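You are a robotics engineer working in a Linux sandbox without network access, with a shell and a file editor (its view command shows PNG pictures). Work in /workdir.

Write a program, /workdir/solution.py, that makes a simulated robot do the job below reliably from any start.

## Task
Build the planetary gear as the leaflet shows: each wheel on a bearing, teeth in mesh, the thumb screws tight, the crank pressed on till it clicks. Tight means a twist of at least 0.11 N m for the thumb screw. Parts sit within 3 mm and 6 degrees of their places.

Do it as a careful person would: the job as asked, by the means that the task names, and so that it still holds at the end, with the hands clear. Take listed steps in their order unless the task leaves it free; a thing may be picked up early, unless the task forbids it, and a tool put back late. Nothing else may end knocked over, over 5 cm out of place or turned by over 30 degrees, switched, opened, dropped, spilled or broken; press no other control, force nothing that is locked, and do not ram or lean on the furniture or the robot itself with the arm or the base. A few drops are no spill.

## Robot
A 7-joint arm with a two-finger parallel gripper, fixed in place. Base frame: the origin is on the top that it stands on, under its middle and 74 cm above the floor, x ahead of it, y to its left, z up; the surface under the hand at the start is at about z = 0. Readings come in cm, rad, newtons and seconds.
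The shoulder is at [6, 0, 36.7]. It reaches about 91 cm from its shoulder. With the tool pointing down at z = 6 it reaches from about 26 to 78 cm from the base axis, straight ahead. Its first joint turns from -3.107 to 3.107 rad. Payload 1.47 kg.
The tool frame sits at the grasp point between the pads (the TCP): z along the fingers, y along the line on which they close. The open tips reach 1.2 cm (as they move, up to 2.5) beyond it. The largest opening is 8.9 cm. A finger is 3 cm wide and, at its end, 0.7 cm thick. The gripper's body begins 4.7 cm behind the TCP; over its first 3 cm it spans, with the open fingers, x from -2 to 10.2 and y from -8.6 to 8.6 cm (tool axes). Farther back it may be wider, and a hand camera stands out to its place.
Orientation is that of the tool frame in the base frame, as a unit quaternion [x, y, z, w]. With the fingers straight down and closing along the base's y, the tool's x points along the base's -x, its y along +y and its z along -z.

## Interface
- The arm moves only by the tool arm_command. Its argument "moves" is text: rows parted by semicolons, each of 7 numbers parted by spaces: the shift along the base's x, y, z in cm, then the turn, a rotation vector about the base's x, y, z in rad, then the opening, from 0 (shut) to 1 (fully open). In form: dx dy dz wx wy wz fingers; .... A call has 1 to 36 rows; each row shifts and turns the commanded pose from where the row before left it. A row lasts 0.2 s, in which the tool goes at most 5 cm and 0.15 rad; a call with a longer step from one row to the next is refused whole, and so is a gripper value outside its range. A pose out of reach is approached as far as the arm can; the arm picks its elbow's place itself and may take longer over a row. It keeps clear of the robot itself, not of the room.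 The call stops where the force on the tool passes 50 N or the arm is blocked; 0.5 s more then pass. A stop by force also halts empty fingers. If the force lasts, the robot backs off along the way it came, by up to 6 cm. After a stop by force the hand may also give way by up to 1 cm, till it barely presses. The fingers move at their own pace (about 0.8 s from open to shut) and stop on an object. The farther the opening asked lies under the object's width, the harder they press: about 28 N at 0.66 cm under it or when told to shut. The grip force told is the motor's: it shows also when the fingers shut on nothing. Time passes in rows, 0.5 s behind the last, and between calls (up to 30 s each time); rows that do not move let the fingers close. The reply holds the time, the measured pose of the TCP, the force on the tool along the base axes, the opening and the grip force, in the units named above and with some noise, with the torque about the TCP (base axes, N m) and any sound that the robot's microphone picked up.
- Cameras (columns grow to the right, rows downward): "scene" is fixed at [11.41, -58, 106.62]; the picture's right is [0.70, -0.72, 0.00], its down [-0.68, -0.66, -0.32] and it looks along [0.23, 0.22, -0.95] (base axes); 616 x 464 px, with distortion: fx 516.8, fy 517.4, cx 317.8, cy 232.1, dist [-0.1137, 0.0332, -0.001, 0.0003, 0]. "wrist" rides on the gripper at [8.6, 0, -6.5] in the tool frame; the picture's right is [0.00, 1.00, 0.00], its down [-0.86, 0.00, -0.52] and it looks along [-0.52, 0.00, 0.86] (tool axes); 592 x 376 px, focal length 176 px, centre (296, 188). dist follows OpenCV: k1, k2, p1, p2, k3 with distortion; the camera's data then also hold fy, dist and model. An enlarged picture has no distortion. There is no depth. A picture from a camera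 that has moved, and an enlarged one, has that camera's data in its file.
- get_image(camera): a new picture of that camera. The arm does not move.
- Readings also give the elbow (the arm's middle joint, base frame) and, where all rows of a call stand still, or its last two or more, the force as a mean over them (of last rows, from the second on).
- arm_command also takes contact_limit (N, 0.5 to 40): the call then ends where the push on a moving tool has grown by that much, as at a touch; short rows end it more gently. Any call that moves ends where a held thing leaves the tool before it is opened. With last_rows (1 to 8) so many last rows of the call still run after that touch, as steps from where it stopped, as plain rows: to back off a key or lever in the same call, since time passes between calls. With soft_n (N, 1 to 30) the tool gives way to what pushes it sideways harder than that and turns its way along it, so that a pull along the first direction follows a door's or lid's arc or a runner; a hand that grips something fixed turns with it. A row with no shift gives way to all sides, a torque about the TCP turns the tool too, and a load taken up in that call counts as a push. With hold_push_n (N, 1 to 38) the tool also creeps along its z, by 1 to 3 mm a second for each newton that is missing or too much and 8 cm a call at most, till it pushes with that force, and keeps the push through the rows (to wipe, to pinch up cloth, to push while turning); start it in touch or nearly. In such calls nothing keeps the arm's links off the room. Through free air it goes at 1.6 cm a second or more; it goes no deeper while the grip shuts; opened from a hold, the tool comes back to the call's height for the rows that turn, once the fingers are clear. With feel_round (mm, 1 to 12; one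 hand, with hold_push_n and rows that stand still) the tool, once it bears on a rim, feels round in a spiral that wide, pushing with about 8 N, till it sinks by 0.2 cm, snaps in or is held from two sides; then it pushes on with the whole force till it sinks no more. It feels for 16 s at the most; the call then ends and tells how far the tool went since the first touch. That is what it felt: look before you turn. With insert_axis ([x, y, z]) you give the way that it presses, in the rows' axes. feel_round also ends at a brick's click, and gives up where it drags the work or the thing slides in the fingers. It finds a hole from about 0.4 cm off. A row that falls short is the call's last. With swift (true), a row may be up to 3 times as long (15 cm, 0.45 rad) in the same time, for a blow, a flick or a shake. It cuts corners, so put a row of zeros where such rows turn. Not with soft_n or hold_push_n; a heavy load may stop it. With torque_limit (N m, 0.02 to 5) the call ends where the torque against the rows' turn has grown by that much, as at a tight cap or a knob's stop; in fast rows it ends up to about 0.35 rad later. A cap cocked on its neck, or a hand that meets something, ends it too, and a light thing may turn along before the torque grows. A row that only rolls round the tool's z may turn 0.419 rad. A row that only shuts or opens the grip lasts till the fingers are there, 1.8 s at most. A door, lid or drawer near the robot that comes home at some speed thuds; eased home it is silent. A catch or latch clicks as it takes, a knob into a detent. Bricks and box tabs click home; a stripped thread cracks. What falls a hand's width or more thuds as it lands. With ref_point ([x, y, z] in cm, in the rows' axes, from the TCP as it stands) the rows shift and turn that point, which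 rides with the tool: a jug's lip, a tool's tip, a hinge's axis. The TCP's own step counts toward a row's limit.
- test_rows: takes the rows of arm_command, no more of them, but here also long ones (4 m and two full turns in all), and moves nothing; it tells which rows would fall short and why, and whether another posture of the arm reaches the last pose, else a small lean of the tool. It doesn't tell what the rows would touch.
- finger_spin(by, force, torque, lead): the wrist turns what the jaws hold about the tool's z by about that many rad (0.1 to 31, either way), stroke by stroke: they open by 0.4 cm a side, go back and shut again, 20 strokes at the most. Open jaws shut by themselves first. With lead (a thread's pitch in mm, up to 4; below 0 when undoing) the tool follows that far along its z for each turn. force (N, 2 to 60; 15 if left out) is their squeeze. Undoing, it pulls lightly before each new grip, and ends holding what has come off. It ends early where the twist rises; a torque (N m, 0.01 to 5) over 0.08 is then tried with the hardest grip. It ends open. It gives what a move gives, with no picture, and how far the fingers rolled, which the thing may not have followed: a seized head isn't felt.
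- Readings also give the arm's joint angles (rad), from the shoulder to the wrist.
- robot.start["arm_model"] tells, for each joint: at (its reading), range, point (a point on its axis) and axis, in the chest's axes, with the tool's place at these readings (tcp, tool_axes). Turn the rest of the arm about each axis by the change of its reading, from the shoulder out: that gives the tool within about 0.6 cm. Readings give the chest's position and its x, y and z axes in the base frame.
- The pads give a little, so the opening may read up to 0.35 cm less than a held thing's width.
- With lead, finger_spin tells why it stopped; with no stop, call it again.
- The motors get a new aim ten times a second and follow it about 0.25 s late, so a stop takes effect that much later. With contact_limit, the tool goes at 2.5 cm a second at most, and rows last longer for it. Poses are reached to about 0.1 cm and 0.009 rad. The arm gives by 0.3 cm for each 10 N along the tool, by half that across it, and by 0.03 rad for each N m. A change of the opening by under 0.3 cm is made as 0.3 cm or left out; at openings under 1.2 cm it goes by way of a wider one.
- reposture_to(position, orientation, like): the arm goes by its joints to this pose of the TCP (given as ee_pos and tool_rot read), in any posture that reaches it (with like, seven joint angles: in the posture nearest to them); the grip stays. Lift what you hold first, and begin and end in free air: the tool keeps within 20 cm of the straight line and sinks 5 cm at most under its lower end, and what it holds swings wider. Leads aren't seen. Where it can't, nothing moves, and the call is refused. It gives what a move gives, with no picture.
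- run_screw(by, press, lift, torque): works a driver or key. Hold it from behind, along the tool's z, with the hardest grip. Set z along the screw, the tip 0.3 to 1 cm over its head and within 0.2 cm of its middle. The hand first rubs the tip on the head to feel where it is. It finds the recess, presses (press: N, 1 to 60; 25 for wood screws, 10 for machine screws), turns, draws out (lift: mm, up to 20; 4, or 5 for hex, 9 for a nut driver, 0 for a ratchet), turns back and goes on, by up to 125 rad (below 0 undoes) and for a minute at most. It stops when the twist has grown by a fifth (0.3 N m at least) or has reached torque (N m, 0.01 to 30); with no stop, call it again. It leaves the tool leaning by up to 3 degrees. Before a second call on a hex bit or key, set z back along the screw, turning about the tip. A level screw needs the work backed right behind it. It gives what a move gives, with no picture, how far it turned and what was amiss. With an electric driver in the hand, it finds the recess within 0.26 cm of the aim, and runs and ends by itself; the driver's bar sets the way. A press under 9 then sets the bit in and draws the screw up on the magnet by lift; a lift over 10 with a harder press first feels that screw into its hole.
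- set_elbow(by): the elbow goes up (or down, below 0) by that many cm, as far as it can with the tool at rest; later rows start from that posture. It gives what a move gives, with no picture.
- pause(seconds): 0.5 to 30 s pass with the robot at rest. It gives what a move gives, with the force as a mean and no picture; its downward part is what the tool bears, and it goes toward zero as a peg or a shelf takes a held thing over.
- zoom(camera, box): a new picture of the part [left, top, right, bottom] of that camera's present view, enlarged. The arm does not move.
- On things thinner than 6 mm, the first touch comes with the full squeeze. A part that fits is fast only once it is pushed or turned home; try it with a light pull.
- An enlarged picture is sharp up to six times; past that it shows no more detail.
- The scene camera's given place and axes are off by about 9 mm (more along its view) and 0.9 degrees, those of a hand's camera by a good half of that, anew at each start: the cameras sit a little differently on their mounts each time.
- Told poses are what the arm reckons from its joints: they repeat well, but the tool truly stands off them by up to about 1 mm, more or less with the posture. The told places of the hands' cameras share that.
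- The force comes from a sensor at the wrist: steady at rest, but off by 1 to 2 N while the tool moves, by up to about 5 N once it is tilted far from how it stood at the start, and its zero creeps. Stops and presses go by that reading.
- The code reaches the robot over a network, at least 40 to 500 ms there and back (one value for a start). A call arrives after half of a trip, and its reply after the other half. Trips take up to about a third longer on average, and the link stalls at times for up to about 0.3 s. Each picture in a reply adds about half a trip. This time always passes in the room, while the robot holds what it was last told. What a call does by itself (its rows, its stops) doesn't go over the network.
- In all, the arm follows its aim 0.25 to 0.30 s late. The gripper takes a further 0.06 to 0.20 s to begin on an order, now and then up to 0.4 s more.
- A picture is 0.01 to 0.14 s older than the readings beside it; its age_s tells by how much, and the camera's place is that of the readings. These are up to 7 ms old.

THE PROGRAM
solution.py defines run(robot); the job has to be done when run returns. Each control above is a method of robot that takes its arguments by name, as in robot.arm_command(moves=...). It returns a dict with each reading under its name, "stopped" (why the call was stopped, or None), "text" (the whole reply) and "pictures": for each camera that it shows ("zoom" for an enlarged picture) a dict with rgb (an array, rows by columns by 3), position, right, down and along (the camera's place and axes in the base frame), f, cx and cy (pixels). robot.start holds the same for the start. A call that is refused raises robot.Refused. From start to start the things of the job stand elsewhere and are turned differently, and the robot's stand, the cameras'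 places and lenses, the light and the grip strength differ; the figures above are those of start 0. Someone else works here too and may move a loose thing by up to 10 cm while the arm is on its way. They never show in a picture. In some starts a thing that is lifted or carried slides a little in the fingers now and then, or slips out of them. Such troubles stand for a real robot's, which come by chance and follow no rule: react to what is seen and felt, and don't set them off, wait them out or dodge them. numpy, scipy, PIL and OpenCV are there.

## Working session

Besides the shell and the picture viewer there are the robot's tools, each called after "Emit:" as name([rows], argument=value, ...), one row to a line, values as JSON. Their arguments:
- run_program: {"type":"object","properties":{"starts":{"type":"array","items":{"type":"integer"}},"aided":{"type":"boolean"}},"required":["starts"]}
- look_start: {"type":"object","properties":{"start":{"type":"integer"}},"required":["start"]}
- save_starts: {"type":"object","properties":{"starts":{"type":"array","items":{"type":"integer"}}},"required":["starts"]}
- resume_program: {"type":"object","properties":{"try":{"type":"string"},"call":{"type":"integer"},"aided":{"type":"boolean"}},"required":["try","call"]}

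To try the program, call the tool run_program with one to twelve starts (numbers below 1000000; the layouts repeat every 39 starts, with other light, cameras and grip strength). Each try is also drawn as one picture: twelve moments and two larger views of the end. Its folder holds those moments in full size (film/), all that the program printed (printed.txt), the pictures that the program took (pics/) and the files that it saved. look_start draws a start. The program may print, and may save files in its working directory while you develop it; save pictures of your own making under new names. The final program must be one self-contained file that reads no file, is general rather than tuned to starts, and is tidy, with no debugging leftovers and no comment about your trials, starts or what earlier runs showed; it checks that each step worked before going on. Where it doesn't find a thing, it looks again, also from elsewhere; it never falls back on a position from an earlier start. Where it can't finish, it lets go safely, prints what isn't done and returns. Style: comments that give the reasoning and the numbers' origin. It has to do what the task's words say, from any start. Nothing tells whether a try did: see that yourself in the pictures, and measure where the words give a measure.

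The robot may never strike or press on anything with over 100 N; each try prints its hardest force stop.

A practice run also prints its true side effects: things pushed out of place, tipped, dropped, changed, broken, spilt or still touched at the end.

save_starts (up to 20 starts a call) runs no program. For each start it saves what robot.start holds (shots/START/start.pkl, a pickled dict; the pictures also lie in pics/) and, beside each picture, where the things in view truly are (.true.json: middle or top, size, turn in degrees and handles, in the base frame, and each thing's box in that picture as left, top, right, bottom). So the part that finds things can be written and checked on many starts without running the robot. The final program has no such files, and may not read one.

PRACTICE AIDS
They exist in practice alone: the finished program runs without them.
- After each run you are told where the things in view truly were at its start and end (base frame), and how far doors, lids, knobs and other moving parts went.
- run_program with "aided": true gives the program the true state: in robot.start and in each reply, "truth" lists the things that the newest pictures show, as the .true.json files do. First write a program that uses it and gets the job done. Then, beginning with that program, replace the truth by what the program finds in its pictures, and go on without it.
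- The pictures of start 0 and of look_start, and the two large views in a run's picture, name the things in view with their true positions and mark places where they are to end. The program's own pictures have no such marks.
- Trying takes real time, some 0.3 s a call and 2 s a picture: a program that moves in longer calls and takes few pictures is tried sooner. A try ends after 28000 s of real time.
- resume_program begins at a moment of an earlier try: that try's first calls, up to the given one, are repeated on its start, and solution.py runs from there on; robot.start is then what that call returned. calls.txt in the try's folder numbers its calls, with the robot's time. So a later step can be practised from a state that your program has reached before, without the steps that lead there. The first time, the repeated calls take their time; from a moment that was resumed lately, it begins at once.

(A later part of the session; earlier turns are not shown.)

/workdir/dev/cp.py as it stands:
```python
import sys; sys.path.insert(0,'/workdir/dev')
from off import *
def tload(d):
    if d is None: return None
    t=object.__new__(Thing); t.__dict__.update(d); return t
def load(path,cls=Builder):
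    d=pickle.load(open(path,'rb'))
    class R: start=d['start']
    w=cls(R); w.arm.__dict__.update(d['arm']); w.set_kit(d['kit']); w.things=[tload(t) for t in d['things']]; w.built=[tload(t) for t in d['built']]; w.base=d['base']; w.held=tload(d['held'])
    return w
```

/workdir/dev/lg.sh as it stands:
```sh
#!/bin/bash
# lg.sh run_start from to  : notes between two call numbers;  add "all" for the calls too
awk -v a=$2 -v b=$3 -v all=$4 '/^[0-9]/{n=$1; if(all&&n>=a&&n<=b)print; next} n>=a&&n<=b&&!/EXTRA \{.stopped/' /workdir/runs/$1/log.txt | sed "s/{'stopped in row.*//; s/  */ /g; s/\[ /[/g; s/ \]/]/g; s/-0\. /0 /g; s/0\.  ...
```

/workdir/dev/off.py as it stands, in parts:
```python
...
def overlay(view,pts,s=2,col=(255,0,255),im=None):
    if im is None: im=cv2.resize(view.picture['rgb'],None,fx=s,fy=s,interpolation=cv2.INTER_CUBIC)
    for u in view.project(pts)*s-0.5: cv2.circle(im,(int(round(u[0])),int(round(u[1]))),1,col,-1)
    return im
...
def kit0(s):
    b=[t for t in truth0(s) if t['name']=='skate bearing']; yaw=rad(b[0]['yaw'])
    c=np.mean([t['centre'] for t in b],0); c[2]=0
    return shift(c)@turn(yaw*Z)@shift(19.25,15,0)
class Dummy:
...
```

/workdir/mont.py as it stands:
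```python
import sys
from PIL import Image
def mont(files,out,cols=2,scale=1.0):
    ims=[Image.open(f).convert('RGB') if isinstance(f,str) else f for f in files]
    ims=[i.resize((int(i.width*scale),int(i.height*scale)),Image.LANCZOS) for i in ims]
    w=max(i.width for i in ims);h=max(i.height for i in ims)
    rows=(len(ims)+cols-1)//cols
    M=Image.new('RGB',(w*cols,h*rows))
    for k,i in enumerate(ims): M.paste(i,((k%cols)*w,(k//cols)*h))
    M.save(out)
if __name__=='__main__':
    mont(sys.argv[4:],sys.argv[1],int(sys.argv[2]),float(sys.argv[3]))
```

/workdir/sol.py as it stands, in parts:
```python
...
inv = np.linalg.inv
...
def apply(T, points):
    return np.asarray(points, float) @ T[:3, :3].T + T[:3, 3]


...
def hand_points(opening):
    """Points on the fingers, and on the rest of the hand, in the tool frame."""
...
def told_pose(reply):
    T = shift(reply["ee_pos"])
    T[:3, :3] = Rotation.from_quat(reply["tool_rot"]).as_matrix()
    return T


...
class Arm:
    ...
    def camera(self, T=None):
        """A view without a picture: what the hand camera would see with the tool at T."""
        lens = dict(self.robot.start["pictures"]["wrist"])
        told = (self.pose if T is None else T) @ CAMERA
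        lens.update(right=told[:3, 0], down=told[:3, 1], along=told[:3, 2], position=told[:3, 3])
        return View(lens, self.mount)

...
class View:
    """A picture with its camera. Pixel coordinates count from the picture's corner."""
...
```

Emit:
resume_program(try="020_start48", call=585, aided=true)

```text
start 48: the program ran to its end; ended at 2282 s after 542 calls; force stops 0; side effects: none; picture: runs/024_start48/film.png
truly, at the start (base frame, cm): skate bearing middle [21.0, -22.2, 1.8], turned 0.0 degrees; skate bearing middle [26.5, -22.2, 1.8], turned 0.0 degrees; skate bearing middle [32.0, -22.2, 1.8], turned 0.0 degrees; skate bearing middle [37.5, -22.2, 1.8], turned 0.0 degrees; planet gear middle [21.7, -15.2, 1.5], turned 0.0 degrees; brass spacer middle [59.0, -10.6, 1.9], turned 137.0 degrees; planet gear middle [48.9, 4.6, 1.5], turned -127.0 degrees; brass spacer middle [42.9, -27.1, 1.9], turned 47.0 degrees; planet gear middle [31.2, -14.7, 1.5], turned 13.0 degrees; brass spacer middle [78.8, -25.0, 1.9], turned -25.0 degrees; sun gear middle [53.4, -23.1, 4.1], turned -141.0 degrees; ring gear middle [29.0, -3.2, 1.6], turned 0.0 degrees; carrier bridge middle [73.1, -1.2, 1.2], turned -153.0 degrees; thumb screw middle [72.7, -24.4, 1.7], turned 84.0 degrees; thumb screw middle [80.6, -14.2, 0.9], turned -92.0 degrees; thumb screw middle [67.6, -16.1, 1.7], turned 140.0 degrees
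truly, at the end (base frame, cm): planet gear middle [48.4, -3.6, 3.7], turned 61.0 degrees; planet gear middle [51.5, -9.0, 3.7], turned -64.0 degrees; planet gear middle [45.2, -9.0, 3.7], turned 61.0 degrees; brass spacer middle [45.3, -9.0, 4.8], turned -107.0 degrees; sun gear middle [48.4, -7.2, 6.3], turned -135.0 degrees; ring gear middle [48.3, -7.3, 3.8], turned -56.0 degrees; carrier bridge middle [47.6, -7.6, 6.3], turned 120.0 degrees; thumb screw middle [47.0, -10.8, 4.1], turned 81.0 degrees; thumb screw middle [58.5, 10.7, 0.9], turned 159.0 degrees; thumb screw middle [45.3, -9.0, 7.3], turned 8.0 degrees; hand crank middle [64.7, -26.8, 1.5], turned 69.0 degrees; gear base middle [48.4, -7.2, 3.7], turned 0.0 degrees; gear kit board middle [48.5, -10.7, 1.0], turned 0.0 degrees
[13 screw fell to [-0.7 -3.3  4. ]] screw: the fingers cannot get at the screw
screw: the fingers cannot get at the screw
screw: the fingers cannot get at the screw
screw: the fingers cannot get at the screw
screw: the fingers cannot get at the screw
13 FAILED gave up 1390
[14 screw fell to [-1.3 -3.7  4.2]] 14 ok 1583; [15 screw fell to [-1.4 -3.7  4.2]] screw: the fingers cannot get at the screw
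screw: the fingers cannot get at the screw
screw: the fingers cannot get at the screw
screw: the fingers cannot get at the screw
screw: the fingers cannot get at the screw
15 FAILED gave up 2253
```

```bash
cd /workdir; for s in 18 17; do echo == $s; W=170 dev/lg.sh 022_start$s 100 9999 | grep -v "^# step\|^# lowered\|^# stir\|^# locate" | head -70; done
```

```text
== 18
# examine 100 bearing 0.97 merit 1.33 [-27.48 -15.06 1.36] tilt 0.0
# plan bearing direct ('cost', 0.0, 'open', 3.4, 'z.up', -1.0, 'cam', 0.0)
# fit 104 bearing 1.0 [0.01 0.07 0 0 0 0.]
# picked bearing 2.21 [0.01 0 0.02 0 0 0.]
# goal 0.29
# DROP 1 bearing (-1.4, -1.9, 7.0) now [-1.31 -2.13 3.2]
# survey 4 [('pla', 11, -22, 0.8), ('pla', -6, 14, 0.7), ('spa', 0, 13, 1.0), ('sun', 1, -15, 1.0), ('rin', -19, 4, 0.7), ('bea', -2, -3, 1.2)]
# CHECKPOINT 1 call 124
# examine 128 bearing 0.99 merit 1.19 [-1.42 -2.22 2.72] tilt 0.0
# plan bearing direct None
# plan bearing grasp standing None
# plan bearing awkwa standing None
# examine 132 crank 0.92 merit 0.99 [11.6 1.44 2.16] tilt 88.53
# plan bearing direct None
# plan bearing grasp standing None
# plan bearing awkwa standing None
# drag bearing 74 10 0.6 [0 -3. 0.]
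# examine 146 bearing 0.98 merit 1.0 [0.59 -4.21 2.72] tilt 0.0
# plan bearing direct None
# plan bearing grasp standing ('cost', 0.6, 'open', 3.4, 'z.up', -0.98, 'cam', -0.2)
# fit 150 bearing 0.86 [-0.02 0 0 0 0 -0.]
# picked bearing 2.15 [0.05 0 0.06 0 0 -0.]
# goal 0.0
# fit 157 bearing 0.81 [0.03 -0.01 -0.05 0 0 0.]
# fit 157 bearing 0.82 [0.02 -0.01 -0.04 0 0 0.]
# examine 168 bearing 0.99 merit 1.0 [11.1 7.93 0.88] tilt 0.0
# plan bearing direct ('cost', 0.8, 'open', 3.4, 'z.up', -1.0, 'cam', 0.0)
# fit 172 bearing 1.0 [0.03 0 0 0 0 0.]
# picked bearing 2.21 [0.08 0 0.02 0.01 0 0.]
# goal 0.8
# fit 178 bearing 0.85 [0.07 0.05 0.01 0 0 0.]
# fit 178 bearing 0.85 [0.04 0.06 0.05 0 0 0.]
# worked bearing 3.53
# pressed 0.08
# BUILT bearing t 304.5 base [0.01 0.12 -0.] 0.0
# examine 215 bearing 0.98 merit 1.0 [-10.99 -15.04 1.26] tilt 0.0
# plan bearing direct ('cost', 0.0, 'open', 3.4, 'z.up', -1.0, 'cam', 0.0)
# fit 219 bearing 1.0 [-0.03 0.1 0 0 0 -0.]
# picked bearing 2.15 [0 0 0.05 0 0 0.]
# goal 0.23
# DROP 2 bearing (1.5, 1.4, 7.0) now [2.15 1.76 3.2]
# survey 6 [('pla', 11, -22, 0.8), ('pla', -6, 14, 0.7), ('spa', 27, -19, 0.6), ('spa', 22, -2, 0.9), ('spa', 0, 12, 1.0), ('sun', 1, -15, 1.0), ('rin', -19, 4, 0.7), ('c
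# CHECKPOINT 2 call 244
# examine 267 bearing 0.52 merit 1.24 [3.03 0.52 1.84] tilt 62.69
# survey 6 [('pla', 11, -22, 0.8), ('pla', -6, 14, 0.7), ('spa', 27, -19, 0.6), ('spa', 22, -2, 0.9), ('spa', 0, 12, 1.0), ('sun', 1, -15, 0.9), ('rin', -19, 4, 0.7), ('c
# examine 303 bearing 0.64 merit 0.31 [1.86 1.92 3.67] tilt 73.9
# plan bearing direct None
# plan bearing grasp toppling None
# plan bearing grasp lying None
# plan bearing awkwa toppling None
# plan bearing awkwa lying ('cost', 2.5, 'open', 2.98, 'z.up', -1.0, 'cam', 0.0)
# fit 307 bearing 0.47 [0 0.08 0 0 0 0.02]
# picked bearing 0.0 [-0.1 0 0.05 0 0 -0.]
# TROUBLE the fingers closed to 0.0 cm on the bearing
# survey 6 [('pla', 11, -22, 0.8), ('pla', -6, 14, 0.7), ('spa', 27, -19, 0.6), ('spa', 22, -2, 0.9), ('spa', 0, 12, 1.0), ('sun', 1, -15, 1.0), ('rin', -19, 4, 0.7), ('c
# survey 1 [('spa', 0, 13, 0.8), ('bea', 2, 1, 0.3)]
# examine 337 bearing 1.0 merit 0.31 [1.87 1.38 2.72] tilt 0.0
# plan bearing direct None
# plan bearing grasp standing None
# plan bearing awkwa standing None
# examine 341 crank 0.92 merit 0.99 [11.64 1.37 2.19] tilt 88.49
# plan bearing direct None
# plan bearing grasp standing None
# plan bearing awkwa standing None
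# drag bearing 131 8 0.54 [1.5 0 0.]
# examine 354 bearing 0.99 merit 1.0 [2.93 2.42 2.72] tilt 0.0
# plan bearing direct None
# plan bearing grasp standing ('cost', 0.6, 'open', 3.4, 'z.up', -0.98, 'cam', 0.2)
# fit 362 bearing 1.0 [0.09 -0.03 0 0 0 0.]
# picked bearing 2.15 [0.06 0 0.09 0 0 -0.]
== 17
# examine 103 bearing 0.96 merit 1.4 [-10.96 -14.99 1.41] tilt 0.0
# examine 107 sun 0.96 merit 0.96 [-5.47 -15.18 0.87] tilt 0.0
# plan bearing direct ('cost', 0.0, 'open', 3.4, 'z.up', -1.0, 'cam', 0.0)
# fit 111 bearing 1.0 [-0.01 0 0 0 0 0.]
# picked bearing 2.16 [0.01 0 0.02 0 0 -0.]
# goal 0.28
# DROP 1 bearing (-1.4, -1.9, 7.0) now [-1.35 -2.08 3.15]
# survey 4 [('pla', -14, -7, 0.8), ('pla', 7, 13, 0.8), ('pla', -5, 14, 0.7), ('spa', -2, -21, 0.7), ('sun', -5, -15, 0.9), ('rin', -19, 4, 0.7), ('cra', 6, -18, 0.9), ('
# CHECKPOINT 1 call 131
# survey 1 [('pla', 7, 13, 0.8), ('pla', -5, 14, 0.7), ('bea', -2, -3, 1.1)]
# examine 152 bearing 0.81 merit 1.12 [-1.52 -1.79 3.75] tilt 73.81
# plan bearing direct None
# plan bearing grasp toppling None
# plan bearing grasp lying None
# plan bearing awkwa toppling None
# plan bearing awkwa lying ('cost', 1.87, 'open', 3.58, 'z.up', -0.9, 'cam', -0.43)
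# fit 156 bearing 0.66 [-0.02 0.06 0 0 0 -0.03]
# picked bearing 1.41 [-0.01 0 0.18 0 0 -0.]
# TROUBLE the fingers closed to 1.4 cm on the bearing
# survey 4 [('pla', -14, -7, 0.8), ('pla', 7, 13, 0.8), ('pla', -5, 14, 0.7), ('spa', -2, -21, 0.7), ('sun', -5, -15, 0.9), ('rin', -19, 4, 0.8), ('cra', 6, -18, 0.9), ('
# examine 174 bearing 0.99 merit 1.01 [-1.32 -1.71 2.72] tilt 0.0
# plan bearing direct None
# plan bearing grasp standing None
# plan bearing awkwa standing ('cost', 0.75, 'open', 3.4, 'z.up', -0.99, 'cam', -0.15)
# fit 178 bearing 1.0 [0.05 -0.03 0 0 0 0.]
# picked bearing 2.16 [0.05 0 -0.06 0 0 -0.]
# goal 0.03
# fit 185 bearing 0.88 [0.05 0.03 0.04 0 0 -0.]
# fit 185 bearing 0.88 [0.03 0.03 0.06 0 0 -0.]
# examine 195 bearing 0.99 merit 1.0 [16.95 4.05 0.73] tilt 0.0
# plan bearing direct ('cost', 0.8, 'open', 3.4, 'z.up', -1.0, 'cam', 0.0)
# fit 199 bearing 1.0 [0.03 0 0 0 0 0.]
# picked bearing 2.16 [0.04 0 0.01 0 0 0.]
# goal 0.77
# fit 208 bearing 0.81 [0.04 0.01 0.01 0 -0.01 0.]
# fit 208 bearing 0.68 [0.02 0.01 0.04 0 0 0.]
# worked bearing 3.41
# pressed -0.03
# BUILT bearing t 394.1 base [-0.03 -0.03 -0.02] 0.0
# examine 277 bearing 0.93 merit 1.0 [-21.97 -15. 1.38] tilt 0.0
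# plan bearing direct ('cost', 0.0, 'open', 3.4, 'z.up', -1.0, 'cam', 0.0)
# fit 281 bearing 1.0 [0.04 0.04 0 0 0 0.]
# picked bearing 2.2 [-0.03 0 0.02 0 0 0.]
# goal 0.22
# DROP 2 bearing (1.5, 1.4, 7.0) now [2.19 1.6 3.15]
# survey 6 [('pla', -14, -7, 0.8), ('pla', 7, 13, 0.8), ('pla', -5, 14, 0.7), ('spa', -2, -21, 0.7), ('spa', 12, 2, 1.0), ('sun', -5, -15, 0.9), ('rin', -19, 4, 0.8), ('c
# CHECKPOINT 2 call 305
# examine 309 bearing 0.99 merit 1.16 [2.26 1.71 2.72] tilt 0.0
# plan bearing direct None
# plan bearing grasp standing ('cost', 0.6, 'open', 2.8, 'z.up', -0.98, 'cam', 0.2)
# fit 313 bearing 1.0 [0.01 0 0 0 0 -0.]
# picked bearing 2.2 [0.04 0 0.03 0.01 0 0.]
# goal 0.24
# fit 320 bearing 0.78 [0 -0.01 -0.06 0 -0.01 -0.]
# fit 320 bearing 0.77 [0 -0.01 -0.06 0 0 -0.]
# examine 330 bearing 1.0 merit 1.0 [16.98 4.02 0.72] tilt 0.0
# plan bearing direct ('cost', 0.0, 'open', 3.4, 'z.up', -1.0, 'cam', 0.0)
# fit 334 bearing 1.0 [-0.02 0.01 0 0 0 0.]
# picked bearing 2.2 [-0.06 0 0.03 0 0 0.]
# goal 0.82
# fit 340 bearing 0.74 [0.05 0.01 0 0 -0.02 0.]
# fit 340 bearing 0.75 [0.03 0.01 0.02 0 0 0.]
# worked bearing 3.35
# pressed -0.03
# BUILT bearing t 555.5 base [-0.01 -0.02 -0.02] 0.0
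```

```bash
cd /workdir && W=170 dev/lg.sh 022_start2 60 330 | grep -v "^# step\|^# lowered\|^# stir\|^# locate" | head -70; echo; W=170 dev/lg.sh 022_start15 40 9999 | grep -v "^# step\|^# lowered\|^# stir\|^# locate" | head -40
```

```text
# fit 65 screw 0.75 [-0.01 -0.1 -0.03 0 0 0.01]
# fit 65 screw 0.75 [0 -0.1 -0.05 0 0 0.01]
# examine 74 screw 0.83 merit 1.0 [19.27 -1.65 1.71] tilt 90.0
# plan screw direct ('cost', 1.12, 'open', 3.1, 'z.up', -0.62, 'cam', 0.79)
# fit 80 screw 0.89 [0.03 -0.01 0 0 0 -0.02]
# picked screw 1.85 [-0.07 0 0.02 0 0 0.]
# goal 3.15
# DROP 13 screw (11, 2, 0.8) now [11.1 1.88 2.19]
# survey 4 [('spa', 25, 7, 0.6), ('spa', 3, 10, 0.7), ('car', 16, 11, 0.8), ('cra', 5, -16, 0.9), ('scr', 11, 2, 1.2)]
# CHECKPOINT 13 call 100
# examine 119 screw 0.42 merit 1.15 [11.08 1.7 0.13] tilt 17.19
# survey 4 [('spa', 25, 7, 0.6), ('spa', 3, 10, 0.7), ('car', 16, 11, 0.8), ('cra', 5, -16, 0.9), ('scr', 11, 2, 0.3), ('scr', 27, 13, 1.1)]
# examine 147 screw 0.35 merit 1.12 [29.63 13.47 0.91] tilt 91.61
# survey 2 [('spa', 25, 7, 0.6), ('car', 16, 11, 0.8), ('scr', 26, 13, 0.3)]
# survey 1 [('spa', 25, 7, 0.6), ('car', 16, 11, 0.8), ('scr', 26, 13, 0.3)]
# survey 1 [('spa', 3, 10, 0.7), ('scr', 11, 2, 0.3)]
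# survey 1 []
# survey 1 [('cra', 5, -16, 0.9)]
# survey 1 []
# survey 1 [('rin', -19, 4, 0.7)]
# survey 1 [('spa', 32, -10, 0.6)]
# survey 1 [('pla', -9, -22, 0.9), ('pla', -16, -7, 0.7), ('bea', -16, -15, 1.3), ('bea', -11, -15, 1.3)]
# survey 1 []
# survey 1 [('pla', -27, -8, 0.8), ('sun', -31, -22, 0.8), ('bea', -22, -15, 1.3), ('bea', -27, -15, 1.3)]
# survey 1 []
# survey 1 []
# examine 205 screw 0.42 merit 1.0 [0.49 -0.09 2.53] tilt 7.69
# examine 224 screw 0.37 merit 2.42 [6.65 -0.31 2.62] tilt 73.86
# examine 245 screw 0.33 merit 1.91 [25.41 13.43 1.05] tilt 110.85
# examine 265 screw 0.34 merit 2.2 [23.42 13.4 0.78] tilt 91.76
# examine 270 screw 0.74 merit 1.93 [-16.36 -15.32 3.59] tilt 175.43
# plan screw direct None
# plan screw grasp toppling ('cost', 3.1, 'open', 3.1, 'z.up', -0.7, 'cam', 0.72)
# fit 276 screw 0.91 [0.04 0.01 0 0 0 -0.01]
# picked screw 2.18 [-0.06 0 0.02 0.01 0 0.]
# TROUBLE the fingers closed to 2.2 cm on the screw
# survey 2 [('pla', -9, -22, 0.9), ('pla', -27, -8, 0.8), ('pla', -16, -7, 0.8), ('sun', -31, -22, 0.8), ('bea', -27, -15, 1.4), ('bea', -16, -15, 1.4), ('bea', -22, -15,
# survey 1 [('pla', -9, -22, 0.9), ('pla', -16, -7, 0.8), ('bea', -11, -15, 1.4), ('bea', -16, -15, 1.4)]
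# survey 1 [('pla', -27, -8, 0.8), ('sun', -31, -22, 0.8), ('bea', -27, -15, 1.4), ('bea', -22, -15, 1.4)]
# survey 1 [('cra', 5, -16, 0.9)]
# survey 1 [('rin', -19, 4, 0.7)]
# survey 1 []
# survey 1 [('spa', 3, 10, 0.7)]
# survey 1 []
# survey 1 [('spa', 25, 7, 0.8), ('car', 16, 11, 0.8)]
# survey 1 [('spa', 32, -10, 0.6)]
# survey 1 []
# survey 1 []
# survey 1 []

# survey 10 [('pla', -16, -21, 0.8), ('pla', -4, -15, 0.8), ('pla', -14, -7, 0.8), ('spa', 15, -19, 1.0), ('spa', 27, -10, 0.5), ('spa', 11, 10, 0.7), ('sun', 10, -22, 0.
# examine 51 planet 0.93 merit 0.84 [-16.48 -21.7 1.9] tilt 166.37
# plan planet grasp lying None
# plan planet grasp elsewhere ('cost', 0.0, 'open', 5.26, 'z.up', -1.0, 'cam', 0.0)
# fit 57 planet 0.98 [0 -0.03 0 0 0 -0.]
# picked planet 4.04 [0.01 0 0.09 0 0 -0.]
# goal 0.08
# fit 64 planet 0.98 [0.04 -0.02 -0.04 0 0 0.01]
# fit 64 planet 0.98 [0.02 -0.02 -0.02 0 0.01 0.01]
# examine 73 planet 0.89 merit 1.0 [13. 0.01 2.28] tilt 180.0
# plan planet grasp lying None
# plan planet grasp elsewhere ('cost', 0.0, 'open', 5.26, 'z.up', -1.0, 'cam', 0.0)
# fit 77 planet 0.99 [-0.01 0.01 0 0 0 0.]
# picked planet 4.04 [0 0 -0.02 0.01 0 0.]
# goal 0.01
# fit 84 planet 0.99 [0.02 0.03 -0.07 0 0.01 0.]
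# fit 84 planet 0.99 [0.01 0.03 -0.06 0 0.01 0.]
# examine 93 planet 0.97 merit 1.0 [19.06 -0.01 2.28] tilt 180.0
# plan planet grasp lying None
# plan planet grasp elsewhere ('cost', 0.0, 'open', 5.26, 'z.up', -1.0, 'cam', 0.0)
# fit 97 planet 1.0 [0.02 0.01 0 0 0 0.]
# picked planet 4.04 [-0.07 0 0.03 0.01 0 -0.]
# goal 0.07
# fit 104 planet 0.99 [0.07 0.03 -0.06 0 0 0.]
# fit 104 planet 0.99 [0.05 0.03 -0.03 0 0 0.]
# examine 113 planet 0.97 merit 1.0 [13.01 -0.04 2.28] tilt 180.0
# CHECKPOINT 1 call 113
# examine 117 bearing 0.99 merit 1.31 [-21.98 -14.98 1.38] tilt 0.0
# plan bearing direct ('cost', 0.0, 'open', 3.4, 'z.up', -1.0, 'cam', 0.0)
# fit 121 bearing 1.0 [-0.01 0.02 0 0 0 0.]
# picked bearing 2.21 [0.06 0 -0.02 0 0 -0.01]
# goal 0.76
# fit 127 bearing 0.82 [0.05 -0.01 0 0 -0.01 0.]
# fit 127 bearing 0.82 [0.02 -0.01 0.02 0 0 0.]
# worked bearing 3.22
# pressed 0.03
# BUILT bearing t 315.0 base [-0.02 0.04 -0.02] -0.0
# CHECKPOINT 4 call 163
# examine 168 planet 0.97 merit 1.0 [13.01 -0.03 0.88] tilt 0.0
# plan planet direct ('cost', 0.0, 'open', 5.26, 'z.up', -1.0, 'cam', 0.0)
```

```bash
cd /workdir && grep -n "cut short" runs/023_start5/log.txt | cut -c1-80; n=$(grep -n "cut short" runs/023_start5/log.txt | head -1 | cut -d: -f1); sed -n "$((n-32)),$((n+6))p" runs/023_start5/log.txt | sed "s/{'stopped in row.*//; s/  */ /g" | cut -c1-210
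```

```text
1320:# TROUBLE the way was cut short: stopped in row 18: the force on the tool p
1568:# TROUBLE the way was cut short: stopped in row 19: the force on the tool p
1520 zoom
# survey 1 []
1521 arm_com 13 t2462.5 [59.32 -49.85 20.72] F[-0.2 0.7 -1.8] T[-0.12 -0.12 -0.03] o8.87 g0.0 q[-0.8 0.9 0.0 1.2 0.0 0.8 -0.3] 
1522 zoom
# survey 1 []
1523 arm_com 20 t2467.8 [2.75 -25.75 18.92] F[0.1 0.3 -2.1] T[0.06 -0.02 0.01] o8.87 g0.0 q[-1.4 -0.3 -0.3 2.7 -0.2 0.9 -1.0] 
1524 zoom
# survey 1 []
1525 arm_com 15 t2472.1 [44.75 -64.27 20.89] F[-0.4 0.2 -1.4] T[-0.05 -0.13 0.0] o8.87 g0.0 q[-1.0 1.0 -0.0 1.0 0.0 0.9 -0.6] 
1526 zoom
# survey 1 []
1527 arm_com 14 t2476.2 [30.85 -28.08 15.54] F[-0.2 0.4 -1.6] T[-0.09 -0.13 -0.02] o8.87 g0.0 q[-0.7 -0.1 -0.1 2.8 -0.1 0.1 0.1] 
1528 zoom
# survey 1 []
1529 arm_com 18 t2481.0 [23.95 -43.41 17.53] F[0.0 0.4 -1.6] T[-0.04 -0.04 -0.01] o8.87 g0.0 q[-0.9 0.2 -0.3 2.2 0.1 0.7 1.1] 
1530 zoom
# survey 1 [('cra', 9, -12, 1.0)]
1531 arm_com 8 t2483.8 [31.76 -18.02 22.46] F[0.0 0.4 -1.7] T[-0.03 -0.03 -0.01] o8.87 g0.0 q[-0.6 -0.4 -0.0 2.7 -0.0 0.8 1.7] 
1532 zoom
# survey 1 []
1533 arm_com 9 t2486.7 [52.23 -38.93 22.5] F[0.1 0.4 -1.7] T[-0.05 -0.03 0.0] o8.87 g0.0 q[-0.7 0.6 -0.0 1.6 0.0 1.0 2.1] 
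1534 zoom
# survey 1 []
1535 arm_com 11 t2490.1 [12.5 -39.74 17.57] F[-0.2 0.6 -1.5] T[-0.04 -0.07 -0.01] o8.87 g0.0 q[-0.9 0.0 -0.5 2.5 0.0 0.6 2.4] 
1536 zoom
# survey 1 []
1537 arm_com 12 t2493.6 [35.13 -62.47 17.47] F[-0.1 0.4 -1.4] T[-0.03 -0.05 -0.02] o8.87 g0.1 q[-1.0 1.0 -0.2 1.0 0.2 1.2 2.6] 
1538 zoom
# survey 1 []
1539 arm_com 3 t2496.7 [35.08 -62.56 28.4] F[-0.2 0.3 -1.5] T[-0.01 -0.07 -0.01] o8.87 g0.1 q[-1.0 0.9 -0.2 0.8 0.2 1.4 2.6] 
1540 repostu 1 t2503.3 [35.08 -62.45 28.46] F[-0.3 0.7 -1.5] T[-0.07 -0.08 -0.01] o8.87 g0.1 q[-1.0 0.9 -0.2 0.8 0.2 1.4 -1.9] 
1541 arm_com 36 t2507.4 [56.2 -6.21 27.0] F[-0.8 -0.4 -2.1] T[0.08 -0.08 0.03] o8.87 g0.1 q[-0.3 0.3 0.1 1.9 0.1 1.1 -1.9] stops so far: 1 the hardest at 61 N | stopped in row 18: the force on the tool passed i
# TROUBLE the way was cut short: stopped in row 18: the force on the tool passed its limit at 61 N (the readings are from after the stop); the commanded pose is now the measured one
1542 arm_com 1 t2508.2 [56.06 -6.48 27.12] F[-2.5 -0.8 -7.9] T[-0.26 -0.24 0.19] o8.87 g0.1 q[-0.3 0.3 0.1 1.9 0.0 1.1 -1.9] stops so far: 1 the hardest at 61 N {'stops so far': '1 the hardest at 61 N'}
1543 arm_com 29 t2514.7 [8.92 -33.73 28.85] F[-0.4 0.3 -1.9] T[0.0 -0.09 0.0] o8.87 g0.0 q[-1.0 -0.5 -0.4 2.6 -0.2 1.0 -0.4] stops so far: 1 the hardest at 61 N {'stops so far': '1 the hardest at 61 N'}
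1544 arm_com 19 {'contact_limit': 8} t2519.1 [8.78 -33.94 21.48] F[-0.3 0.4 -1.6] T[-0.04 -0.08 -0.01] o8.87 g0.0 q[-1.0 -0.3 -0.5 2.7 -0.2 0.8 -0.5] stops so far: 1 the hardest at 61 N {'stops so far': '1 the 
1545 zoom
1546 arm_com 5 t2521.1 [20.82 -45.01 21.49] F[-0.3 0.4 -1.5] T[-0.04 -0.09 0.0] o8.87 g0.0 q[-0.9 0.2 -0.4 2.2 0.1 0.8 -0.4] stops so far: 1 the hardest at 61 N {'stops so far': '1 the hardest at 61 N'}
1547 zoom
```

```bash
cd /workdir && W=150 dev/lg.sh 023_start5 582 9999 | grep -v "^# step\|^# lowered\|^# stir\|^# locate\|^# plan\|^# survey" | head -70; python3 mont.py v/a.png 3 0.8 runs/023_start5/drop1[345].jpg runs/024_start48/drop1[345].jpg
```

```text
# examine 588 screw 0.93 merit 2.26 [26.14 -0.75 1.74] tilt 90.0
# fit 591 screw 0.73 [-0.01 0.01 0 0 0 -0.04]
# picked screw 1.8 [-0.04 0 -0.02 0 0 -0.]
# goal 0.07
# fit 598 screw 0.7 [0.02 0.03 -0.07 0 0.01 0.]
# fit 598 screw 0.7 [0 0.04 -0.04 0 0 0.]
# examine 607 screw 0.82 merit 1.0 [21.95 1.08 1.74] tilt 90.0
# fit 614 screw 0.84 [0.01 -0.01 0 0 0 -0.]
# picked screw 1.84 [0.02 0 0.02 0 0 0.]
# goal 0.02
# DROP 13 screw [2.05 -5.17 10.5] now [-9.08 2.05 1.76]
# CHECKPOINT 13 call 640
# examine 644 screw 0.81 merit 2.4 [-9.24 3.12 1.71] tilt 90.0
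# examine 664 screw 0.33 merit 1.24 [6.15 -8.69 1.84] tilt 95.94
# examine 687 screw 0.31 merit 1.21 [2.85 -7.56 2.11] tilt 86.34
# examine 699 screw 0.31 merit 0.31 [3.33 -7.33 1.75] tilt 90.0
# drag screw 205 29 17.77 [-3.18 3.18 0.]
# examine 725 screw 0.9 merit 1.0 [-9.87 3.08 1.8] tilt 89.8
# fit 729 screw 0.46 [-0.02 0.01 0 0 0 0.05]
# picked screw 1.84 [0.02 0 0 0 0 -0.]
# goal 0.1
# fit 736 screw 0.42 [0.05 0.06 0.02 0 -0.06 0.01]
# fit 736 screw 0.42 [0.07 0.06 0.01 0 -0.06 0.01]
# fit 736 screw 0.36 [-0.01 0.03 -0.16 0 0.11 0.01]
# fit 736 screw 0.48 [0.12 -0.03 0.11 0 -0.17 0.]
# fit 736 screw 0.45 [0.15 -0.04 0.02 0 -0.08 -0.01]
# fit 736 screw 0.35 [0.06 -0.05 -0.18 0 0.1 -0.02]
# fit 736 screw 0.05 [-0.1 0.02 -0.55 0 -0.13 0.02]
# fit 736 screw 0.05 [-0.02 0.01 -0.7 0 -0.01 0.]
# fit 736 screw 0.06 [-0.04 -0.02 -0.72 0 0.14 -0.]
# fit 736 screw 0.04 [-0.07 0.04 -0.9 0 -0.13 0.01]
# fit 736 screw 0.03 [-0.01 0.01 -1.06 0 -0.02 -0.01]
# fit 736 screw 0.05 [-0.03 0.02 -0.97 0 0.15 0.01]
# fit 736 screw 0.04 [-0.03 0.04 -0.93 0 -0.13 0.01]
# fit 736 screw 0.37 [0 0.06 -0.03 0 0 0.01]
# examine 745 screw 0.83 merit 1.0 [-3.31 -12.52 1.69] tilt 90.0
# fit 749 screw 0.87 [-0.01 -0.01 0 0 0 0.02]
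# picked screw 1.84 [-0.03 0 0.05 0 0 0.]
# goal 0.24
# fit 755 screw 0.73 [0.07 0.04 -0.17 0 0 -0.]
# fit 755 screw 0.72 [0 0.04 -0.16 0 0 -0.]
# tap [0 0.] [0.05 -0.01 0.24] 0.07 [-0.1 -0.1 0.2]
# tap [-0.07 -0.07] [-0.12 -0.09 -0.35] 0.62 [-0.2 0.1 0.3]
# BUILT screw t 1070.0 base [0.07 0.03 0.03] 0.0
# examine 772 screw 0.89 merit 1.0 [28.82 3.15 1.75] tilt 90.0
# fit 775 screw 0.61 [0 -0.05 0 0 0 0.01]
# picked screw 1.8 [0.02 0 0 0 0 -0.]
# goal 0.26
# fit 785 screw 0.61 [0.15 -0.04 -0.06 0 0.01 -0.01]
# fit 785 screw 0.58 [0.01 -0.05 0.12 0 0 0.]
# examine 794 screw 0.81 merit 1.0 [18.73 -3.66 1.76] tilt 90.0
# fit 798 screw 0.82 [0.02 -0.05 0 0 0 0.01]
# picked screw 1.84 [-0.03 0 -0.04 0 0 -0.]
# goal 0.05
# DROP 14 screw [-2.02 1.8 10.5] now [-3.43 2.63 4.06]
# CHECKPOINT 14 call 818
# examine 822 screw 0.23 merit 0.31 [7.8 -11.8 0.98] tilt 64.17
# examine 828 screw 0.69 merit 1.29 [-3.53 2.52 5.33] tilt 180.0
# drag screw 292 31 1.76 [0 4.5 0.]
# examine 854 screw 0.28 merit 1.0 [-7.43 4.02 2.2] tilt 73.87
# examine 870 screw 0.66 merit 1.61 [-2.91 2.17 5.28] tilt 180.0
# drag screw 180 0 0 None
# drag screw 180 0 0 None
# TROUBLE the fingers cannot get at the screw
# examine 883 screw 0.64 merit 1.63 [-2.91 2.18 5.31] tilt 180.0
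# drag screw 184 0 0 None
# drag screw 184 0 0 None
# TROUBLE the fingers cannot get at the screw
# examine 907 screw 0.31 merit 1.27 [-3.56 2.08 2.38] tilt 3.02
# examine 922 screw 0.62 merit 0.38 [-2.83 2.16 5.34] tilt 180.0
```

View /workdir/v/a.png

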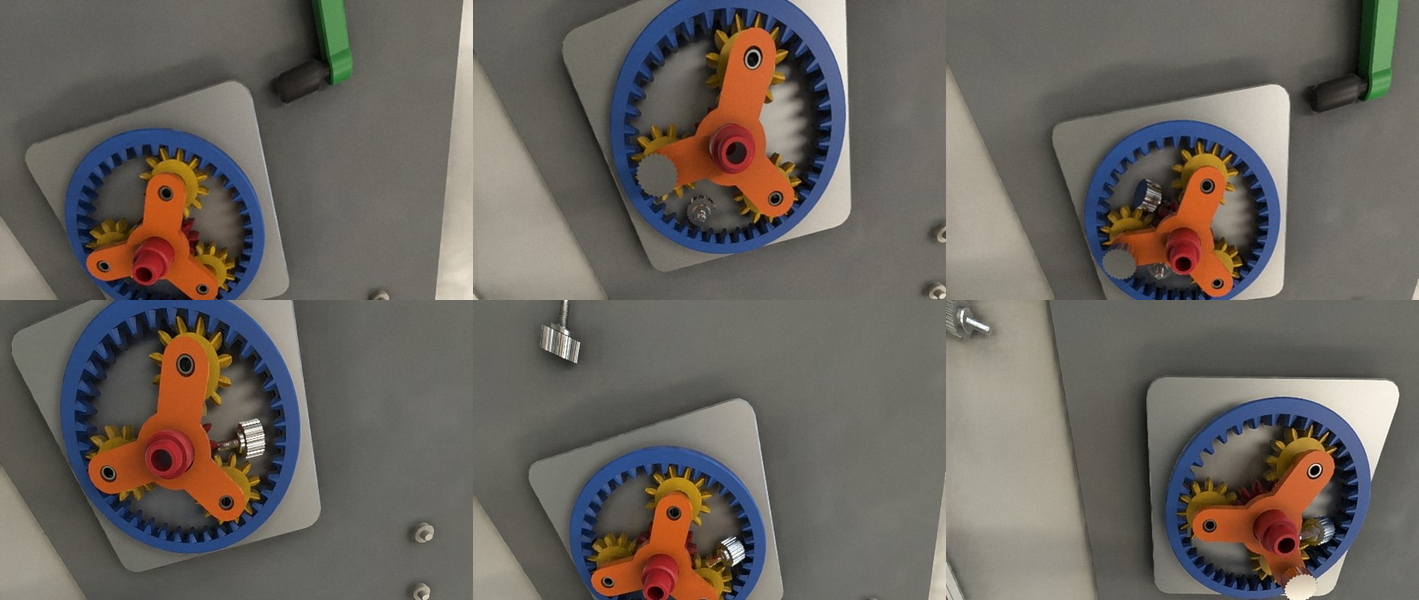

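```bash
cd /workdir && head -c 600 runs/023_start5/calls.txt; echo; grep -n "^ *\(95[7-9]\|96[01]\|154[01]\)[ :.]" runs/023_start5/calls.txt | cut -c1-1500; n=$(grep -n "cut short" runs/023_start5/log.txt | tail -1 | cut -d: -f1); sed -n "$((n-8)),$((n+3))p" runs/023_start5/log.txt | sed "s/{'stopped in row.*//; s/  */ /g" | cut -c1-210; ls runs/023_start5/film
```

```text
1 4.9 s arm_command
2 5.9 s arm_command
3 8.9 s reposture_to
4 9.7 s arm_command
5 10.7 s arm_command
6 10.8 s zoom
7 14.1 s arm_command
8 15.0 s arm_command
9 15.1 s zoom
10 17.1 s arm_command
11 18.1 s arm_command
12 18.2 s zoom
13 19.6 s arm_command
14 20.6 s arm_command
15 20.6 s zoom
16 23.1 s arm_command
17 24.9 s arm_command
18 25.0 s zoom
19 27.5 s arm_command
20 28.5 s arm_command
21 28.6 s zoom
22 31.0 s arm_command
23 32.0 s arm_command
24 32.1 s zoom
25 36.5 s reposture_to
26 37.8 s arm_command
27 38.7 s arm_command
28 38.8 s zoom
29 41.2 s arm_command
30 42.2 s arm_command
31 42.3
957:957 1414.2 s zoom
958:958 1418.1 s arm_command
959:959 1418.2 s zoom
960:960 1419.8 s arm_command
961:961 1419.9 s zoom
1540:1540 2508.2 s arm_command
1541:1541 2514.7 s arm_command
1738 zoom
# survey 1 []
1739 arm_com 12 t2836.4 [35.02 -62.58 17.4] F[-0.6 0.0 -2.1] T[0.03 -0.13 0.0] o8.87 g0.1 q[-1.0 1.0 -0.2 1.0 0.2 1.2 2.6] stops so far: 1 the hardest at 61 N {'stops so far': '1 the hardest at 61 N'}
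1740 zoom
# survey 1 []
1741 arm_com 3 t2839.0 [35.08 -62.55 28.43] F[-0.1 0.0 -2.2] T[0.03 -0.06 -0.02] o8.87 g0.0 q[-1.0 0.9 -0.3 0.8 0.2 1.4 2.6] stops so far: 1 the hardest at 61 N {'stops so far': '1 the hardest at 61 N'}
1742 repostu 1 t2845.7 [35.03 -62.53 28.43] F[0.0 0.0 -2.1] T[0.02 -0.05 -0.01] o8.87 g0.0 q[-1.0 0.9 -0.2 0.8 0.2 1.4 -1.9] stops so far: 1 the hardest at 61 N {'stops so far': '1 the hardest at 61 N'}
1743 arm_com 36 t2849.9 [55.41 -5.18 26.78] F[-0.9 -1.2 -3.5] T[0.17 -0.1 0.0] o8.87 g0.0 q[-0.3 0.2 0.1 1.9 0.1 1.1 -1.9] stops so far: 2 the hardest at 71 N | stopped in row 19: the force on the tool passed i
# TROUBLE the way was cut short: stopped in row 19: the force on the tool passed its limit at 71 N (the readings are from after the stop); the commanded pose is now the measured one
1744 arm_com 1 t2850.7 [55.36 -5.3 26.86] F[-1.0 -2.4 -10.0] T[-0.13 -0.08 0.05] o8.87 g0.0 q[-0.3 0.2 0.1 1.9 0.1 1.1 -1.9] stops so far: 2 the hardest at 71 N {'stops so far': '2 the hardest at 71 N'}
1745 arm_com 29 t2857.1 [8.89 -33.77 28.88] F[0.1 -0.2 -2.4] T[0.08 -0.02 -0.02] o8.87 g0.2 q[-1.0 -0.4 -0.4 2.5 -0.2 1.0 -0.4] stops so far: 2 the hardest at 71 N {'stops so far': '2 the hardest at 71 N'}
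1746 arm_com 19 {'contact_limit': 8} t2861.5 [8.93 -33.84 21.46] F[-0.1 0.0 -2.3] T[0.02 -0.07 0.0] o8.87 g0.0 q[-1.0 -0.3 -0.5 2.7 -0.2 0.7 -0.5] stops so far: 2 the hardest at 71 N {'stops so far': '2 the har
00_0s.png
01_73s.png
02_157s.png
03_304s.png
04_580s.png
05_796s.png
06_1003s.png
07_1398s.png
08_1918s.png
09_2383s.png
10_2790s.png
11_3201s.png
```

View /workdir/runs/023_start5/film.png

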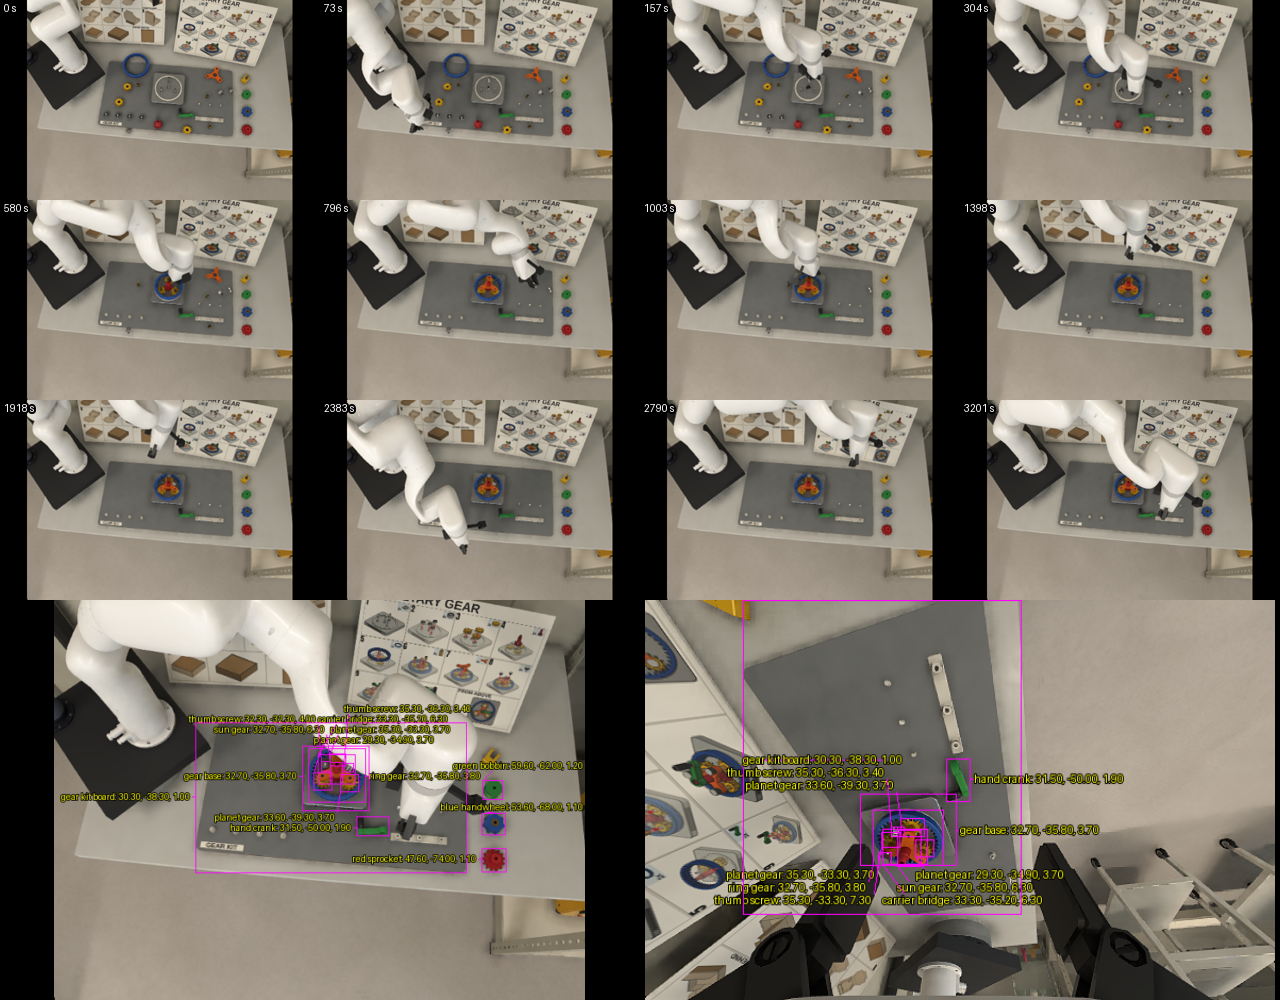

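```bash
cd /workdir && cat > dev/t_x.py <<'EOF'
import sys; sys.path.insert(0,'/workdir/dev')
from cp import *
ims=[]
for s in (5,6):
    st=Dummy(s).start; K=kit0(s); row=[]
    for cam in ('scene','wrist'):
        v=View(st['pictures'][cam]); im=None
        for y,col in ((30,(0,255,0)),(40,(255,0,255)),(50,(0,255,255))):
            P=apply(K,np.c_[np.arange(-60,70,1.),np.full(130,y),np.zeros(130)]); P=P[(P-v.eye)@v.camera[:3,2]>3]; im=overlay(v,P,1,col,im)
        for y,z,col in ((35.5,25,(255,0,0)),(42,27,(0,0,255))):
            P=apply(K,np.c_[np.arange(-30,40,1.),np.full(70,y),np.full(70,z)]); P=P[(P-v.eye)@v.camera[:3,2]>3]; im=overlay(v,P,1,col,im)
        row.append(Image.fromarray(im))
    ims+=row
mont(ims,'v/a.png',2,1.2)
for s in range(20):
    K=kit0(s); st=Dummy(s).start; P=apply(inv(K)@told_pose(st),np.vstack(hand_points(8.9)))
    print(s,apply(inv(K),(6,0,0))[:2].round(),'start hand y max',P[:,1].max().round(1),'z min',P[:,2].min().round(1))
EOF
python3 dev/t_x.py
```

```text
0 [-44.  -4.] start hand y max 23.0 z min 26.8
1 [-44.  -4.] start hand y max -27.6 z min 24.3
2 [-44.   6.] start hand y max -33.0 z min 29.1
3 [-42.   7.] start hand y max -25.8 z min 25.3
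4 [-44.   6.] start hand y max 17.2 z min 29.4
5 [-44.   6.] start hand y max 35.8 z min 28.6
6 [-42.   2.] start hand y max 31.3 z min 27.5
7 [-42.   2.] start hand y max -12.7 z min 28.0
8 [-38.   2.] start hand y max 16.3 z min 27.3
9 [-42.   7.] start hand y max -11.1 z min 32.7
10 [-42.   7.] start hand y max -2.2 z min 27.5
11 [-38.   2.] start hand y max 2.2 z min 33.1
12 [-48.   6.] start hand y max -20.6 z min 30.2
13 [-44.   6.] start hand y max -17.6 z min 26.5
14 [-42.   7.] start hand y max -5.8 z min 30.8
15 [-44.   6.] start hand y max 30.9 z min 26.1
16 [-42.  -3.] start hand y max 1.9 z min 32.3
17 [-44.   6.] start hand y max 5.8 z min 25.7
18 [-44.   6.] start hand y max 16.7 z min 26.3
19 [-44.  -4.] start hand y max 18.1 z min 28.7
```

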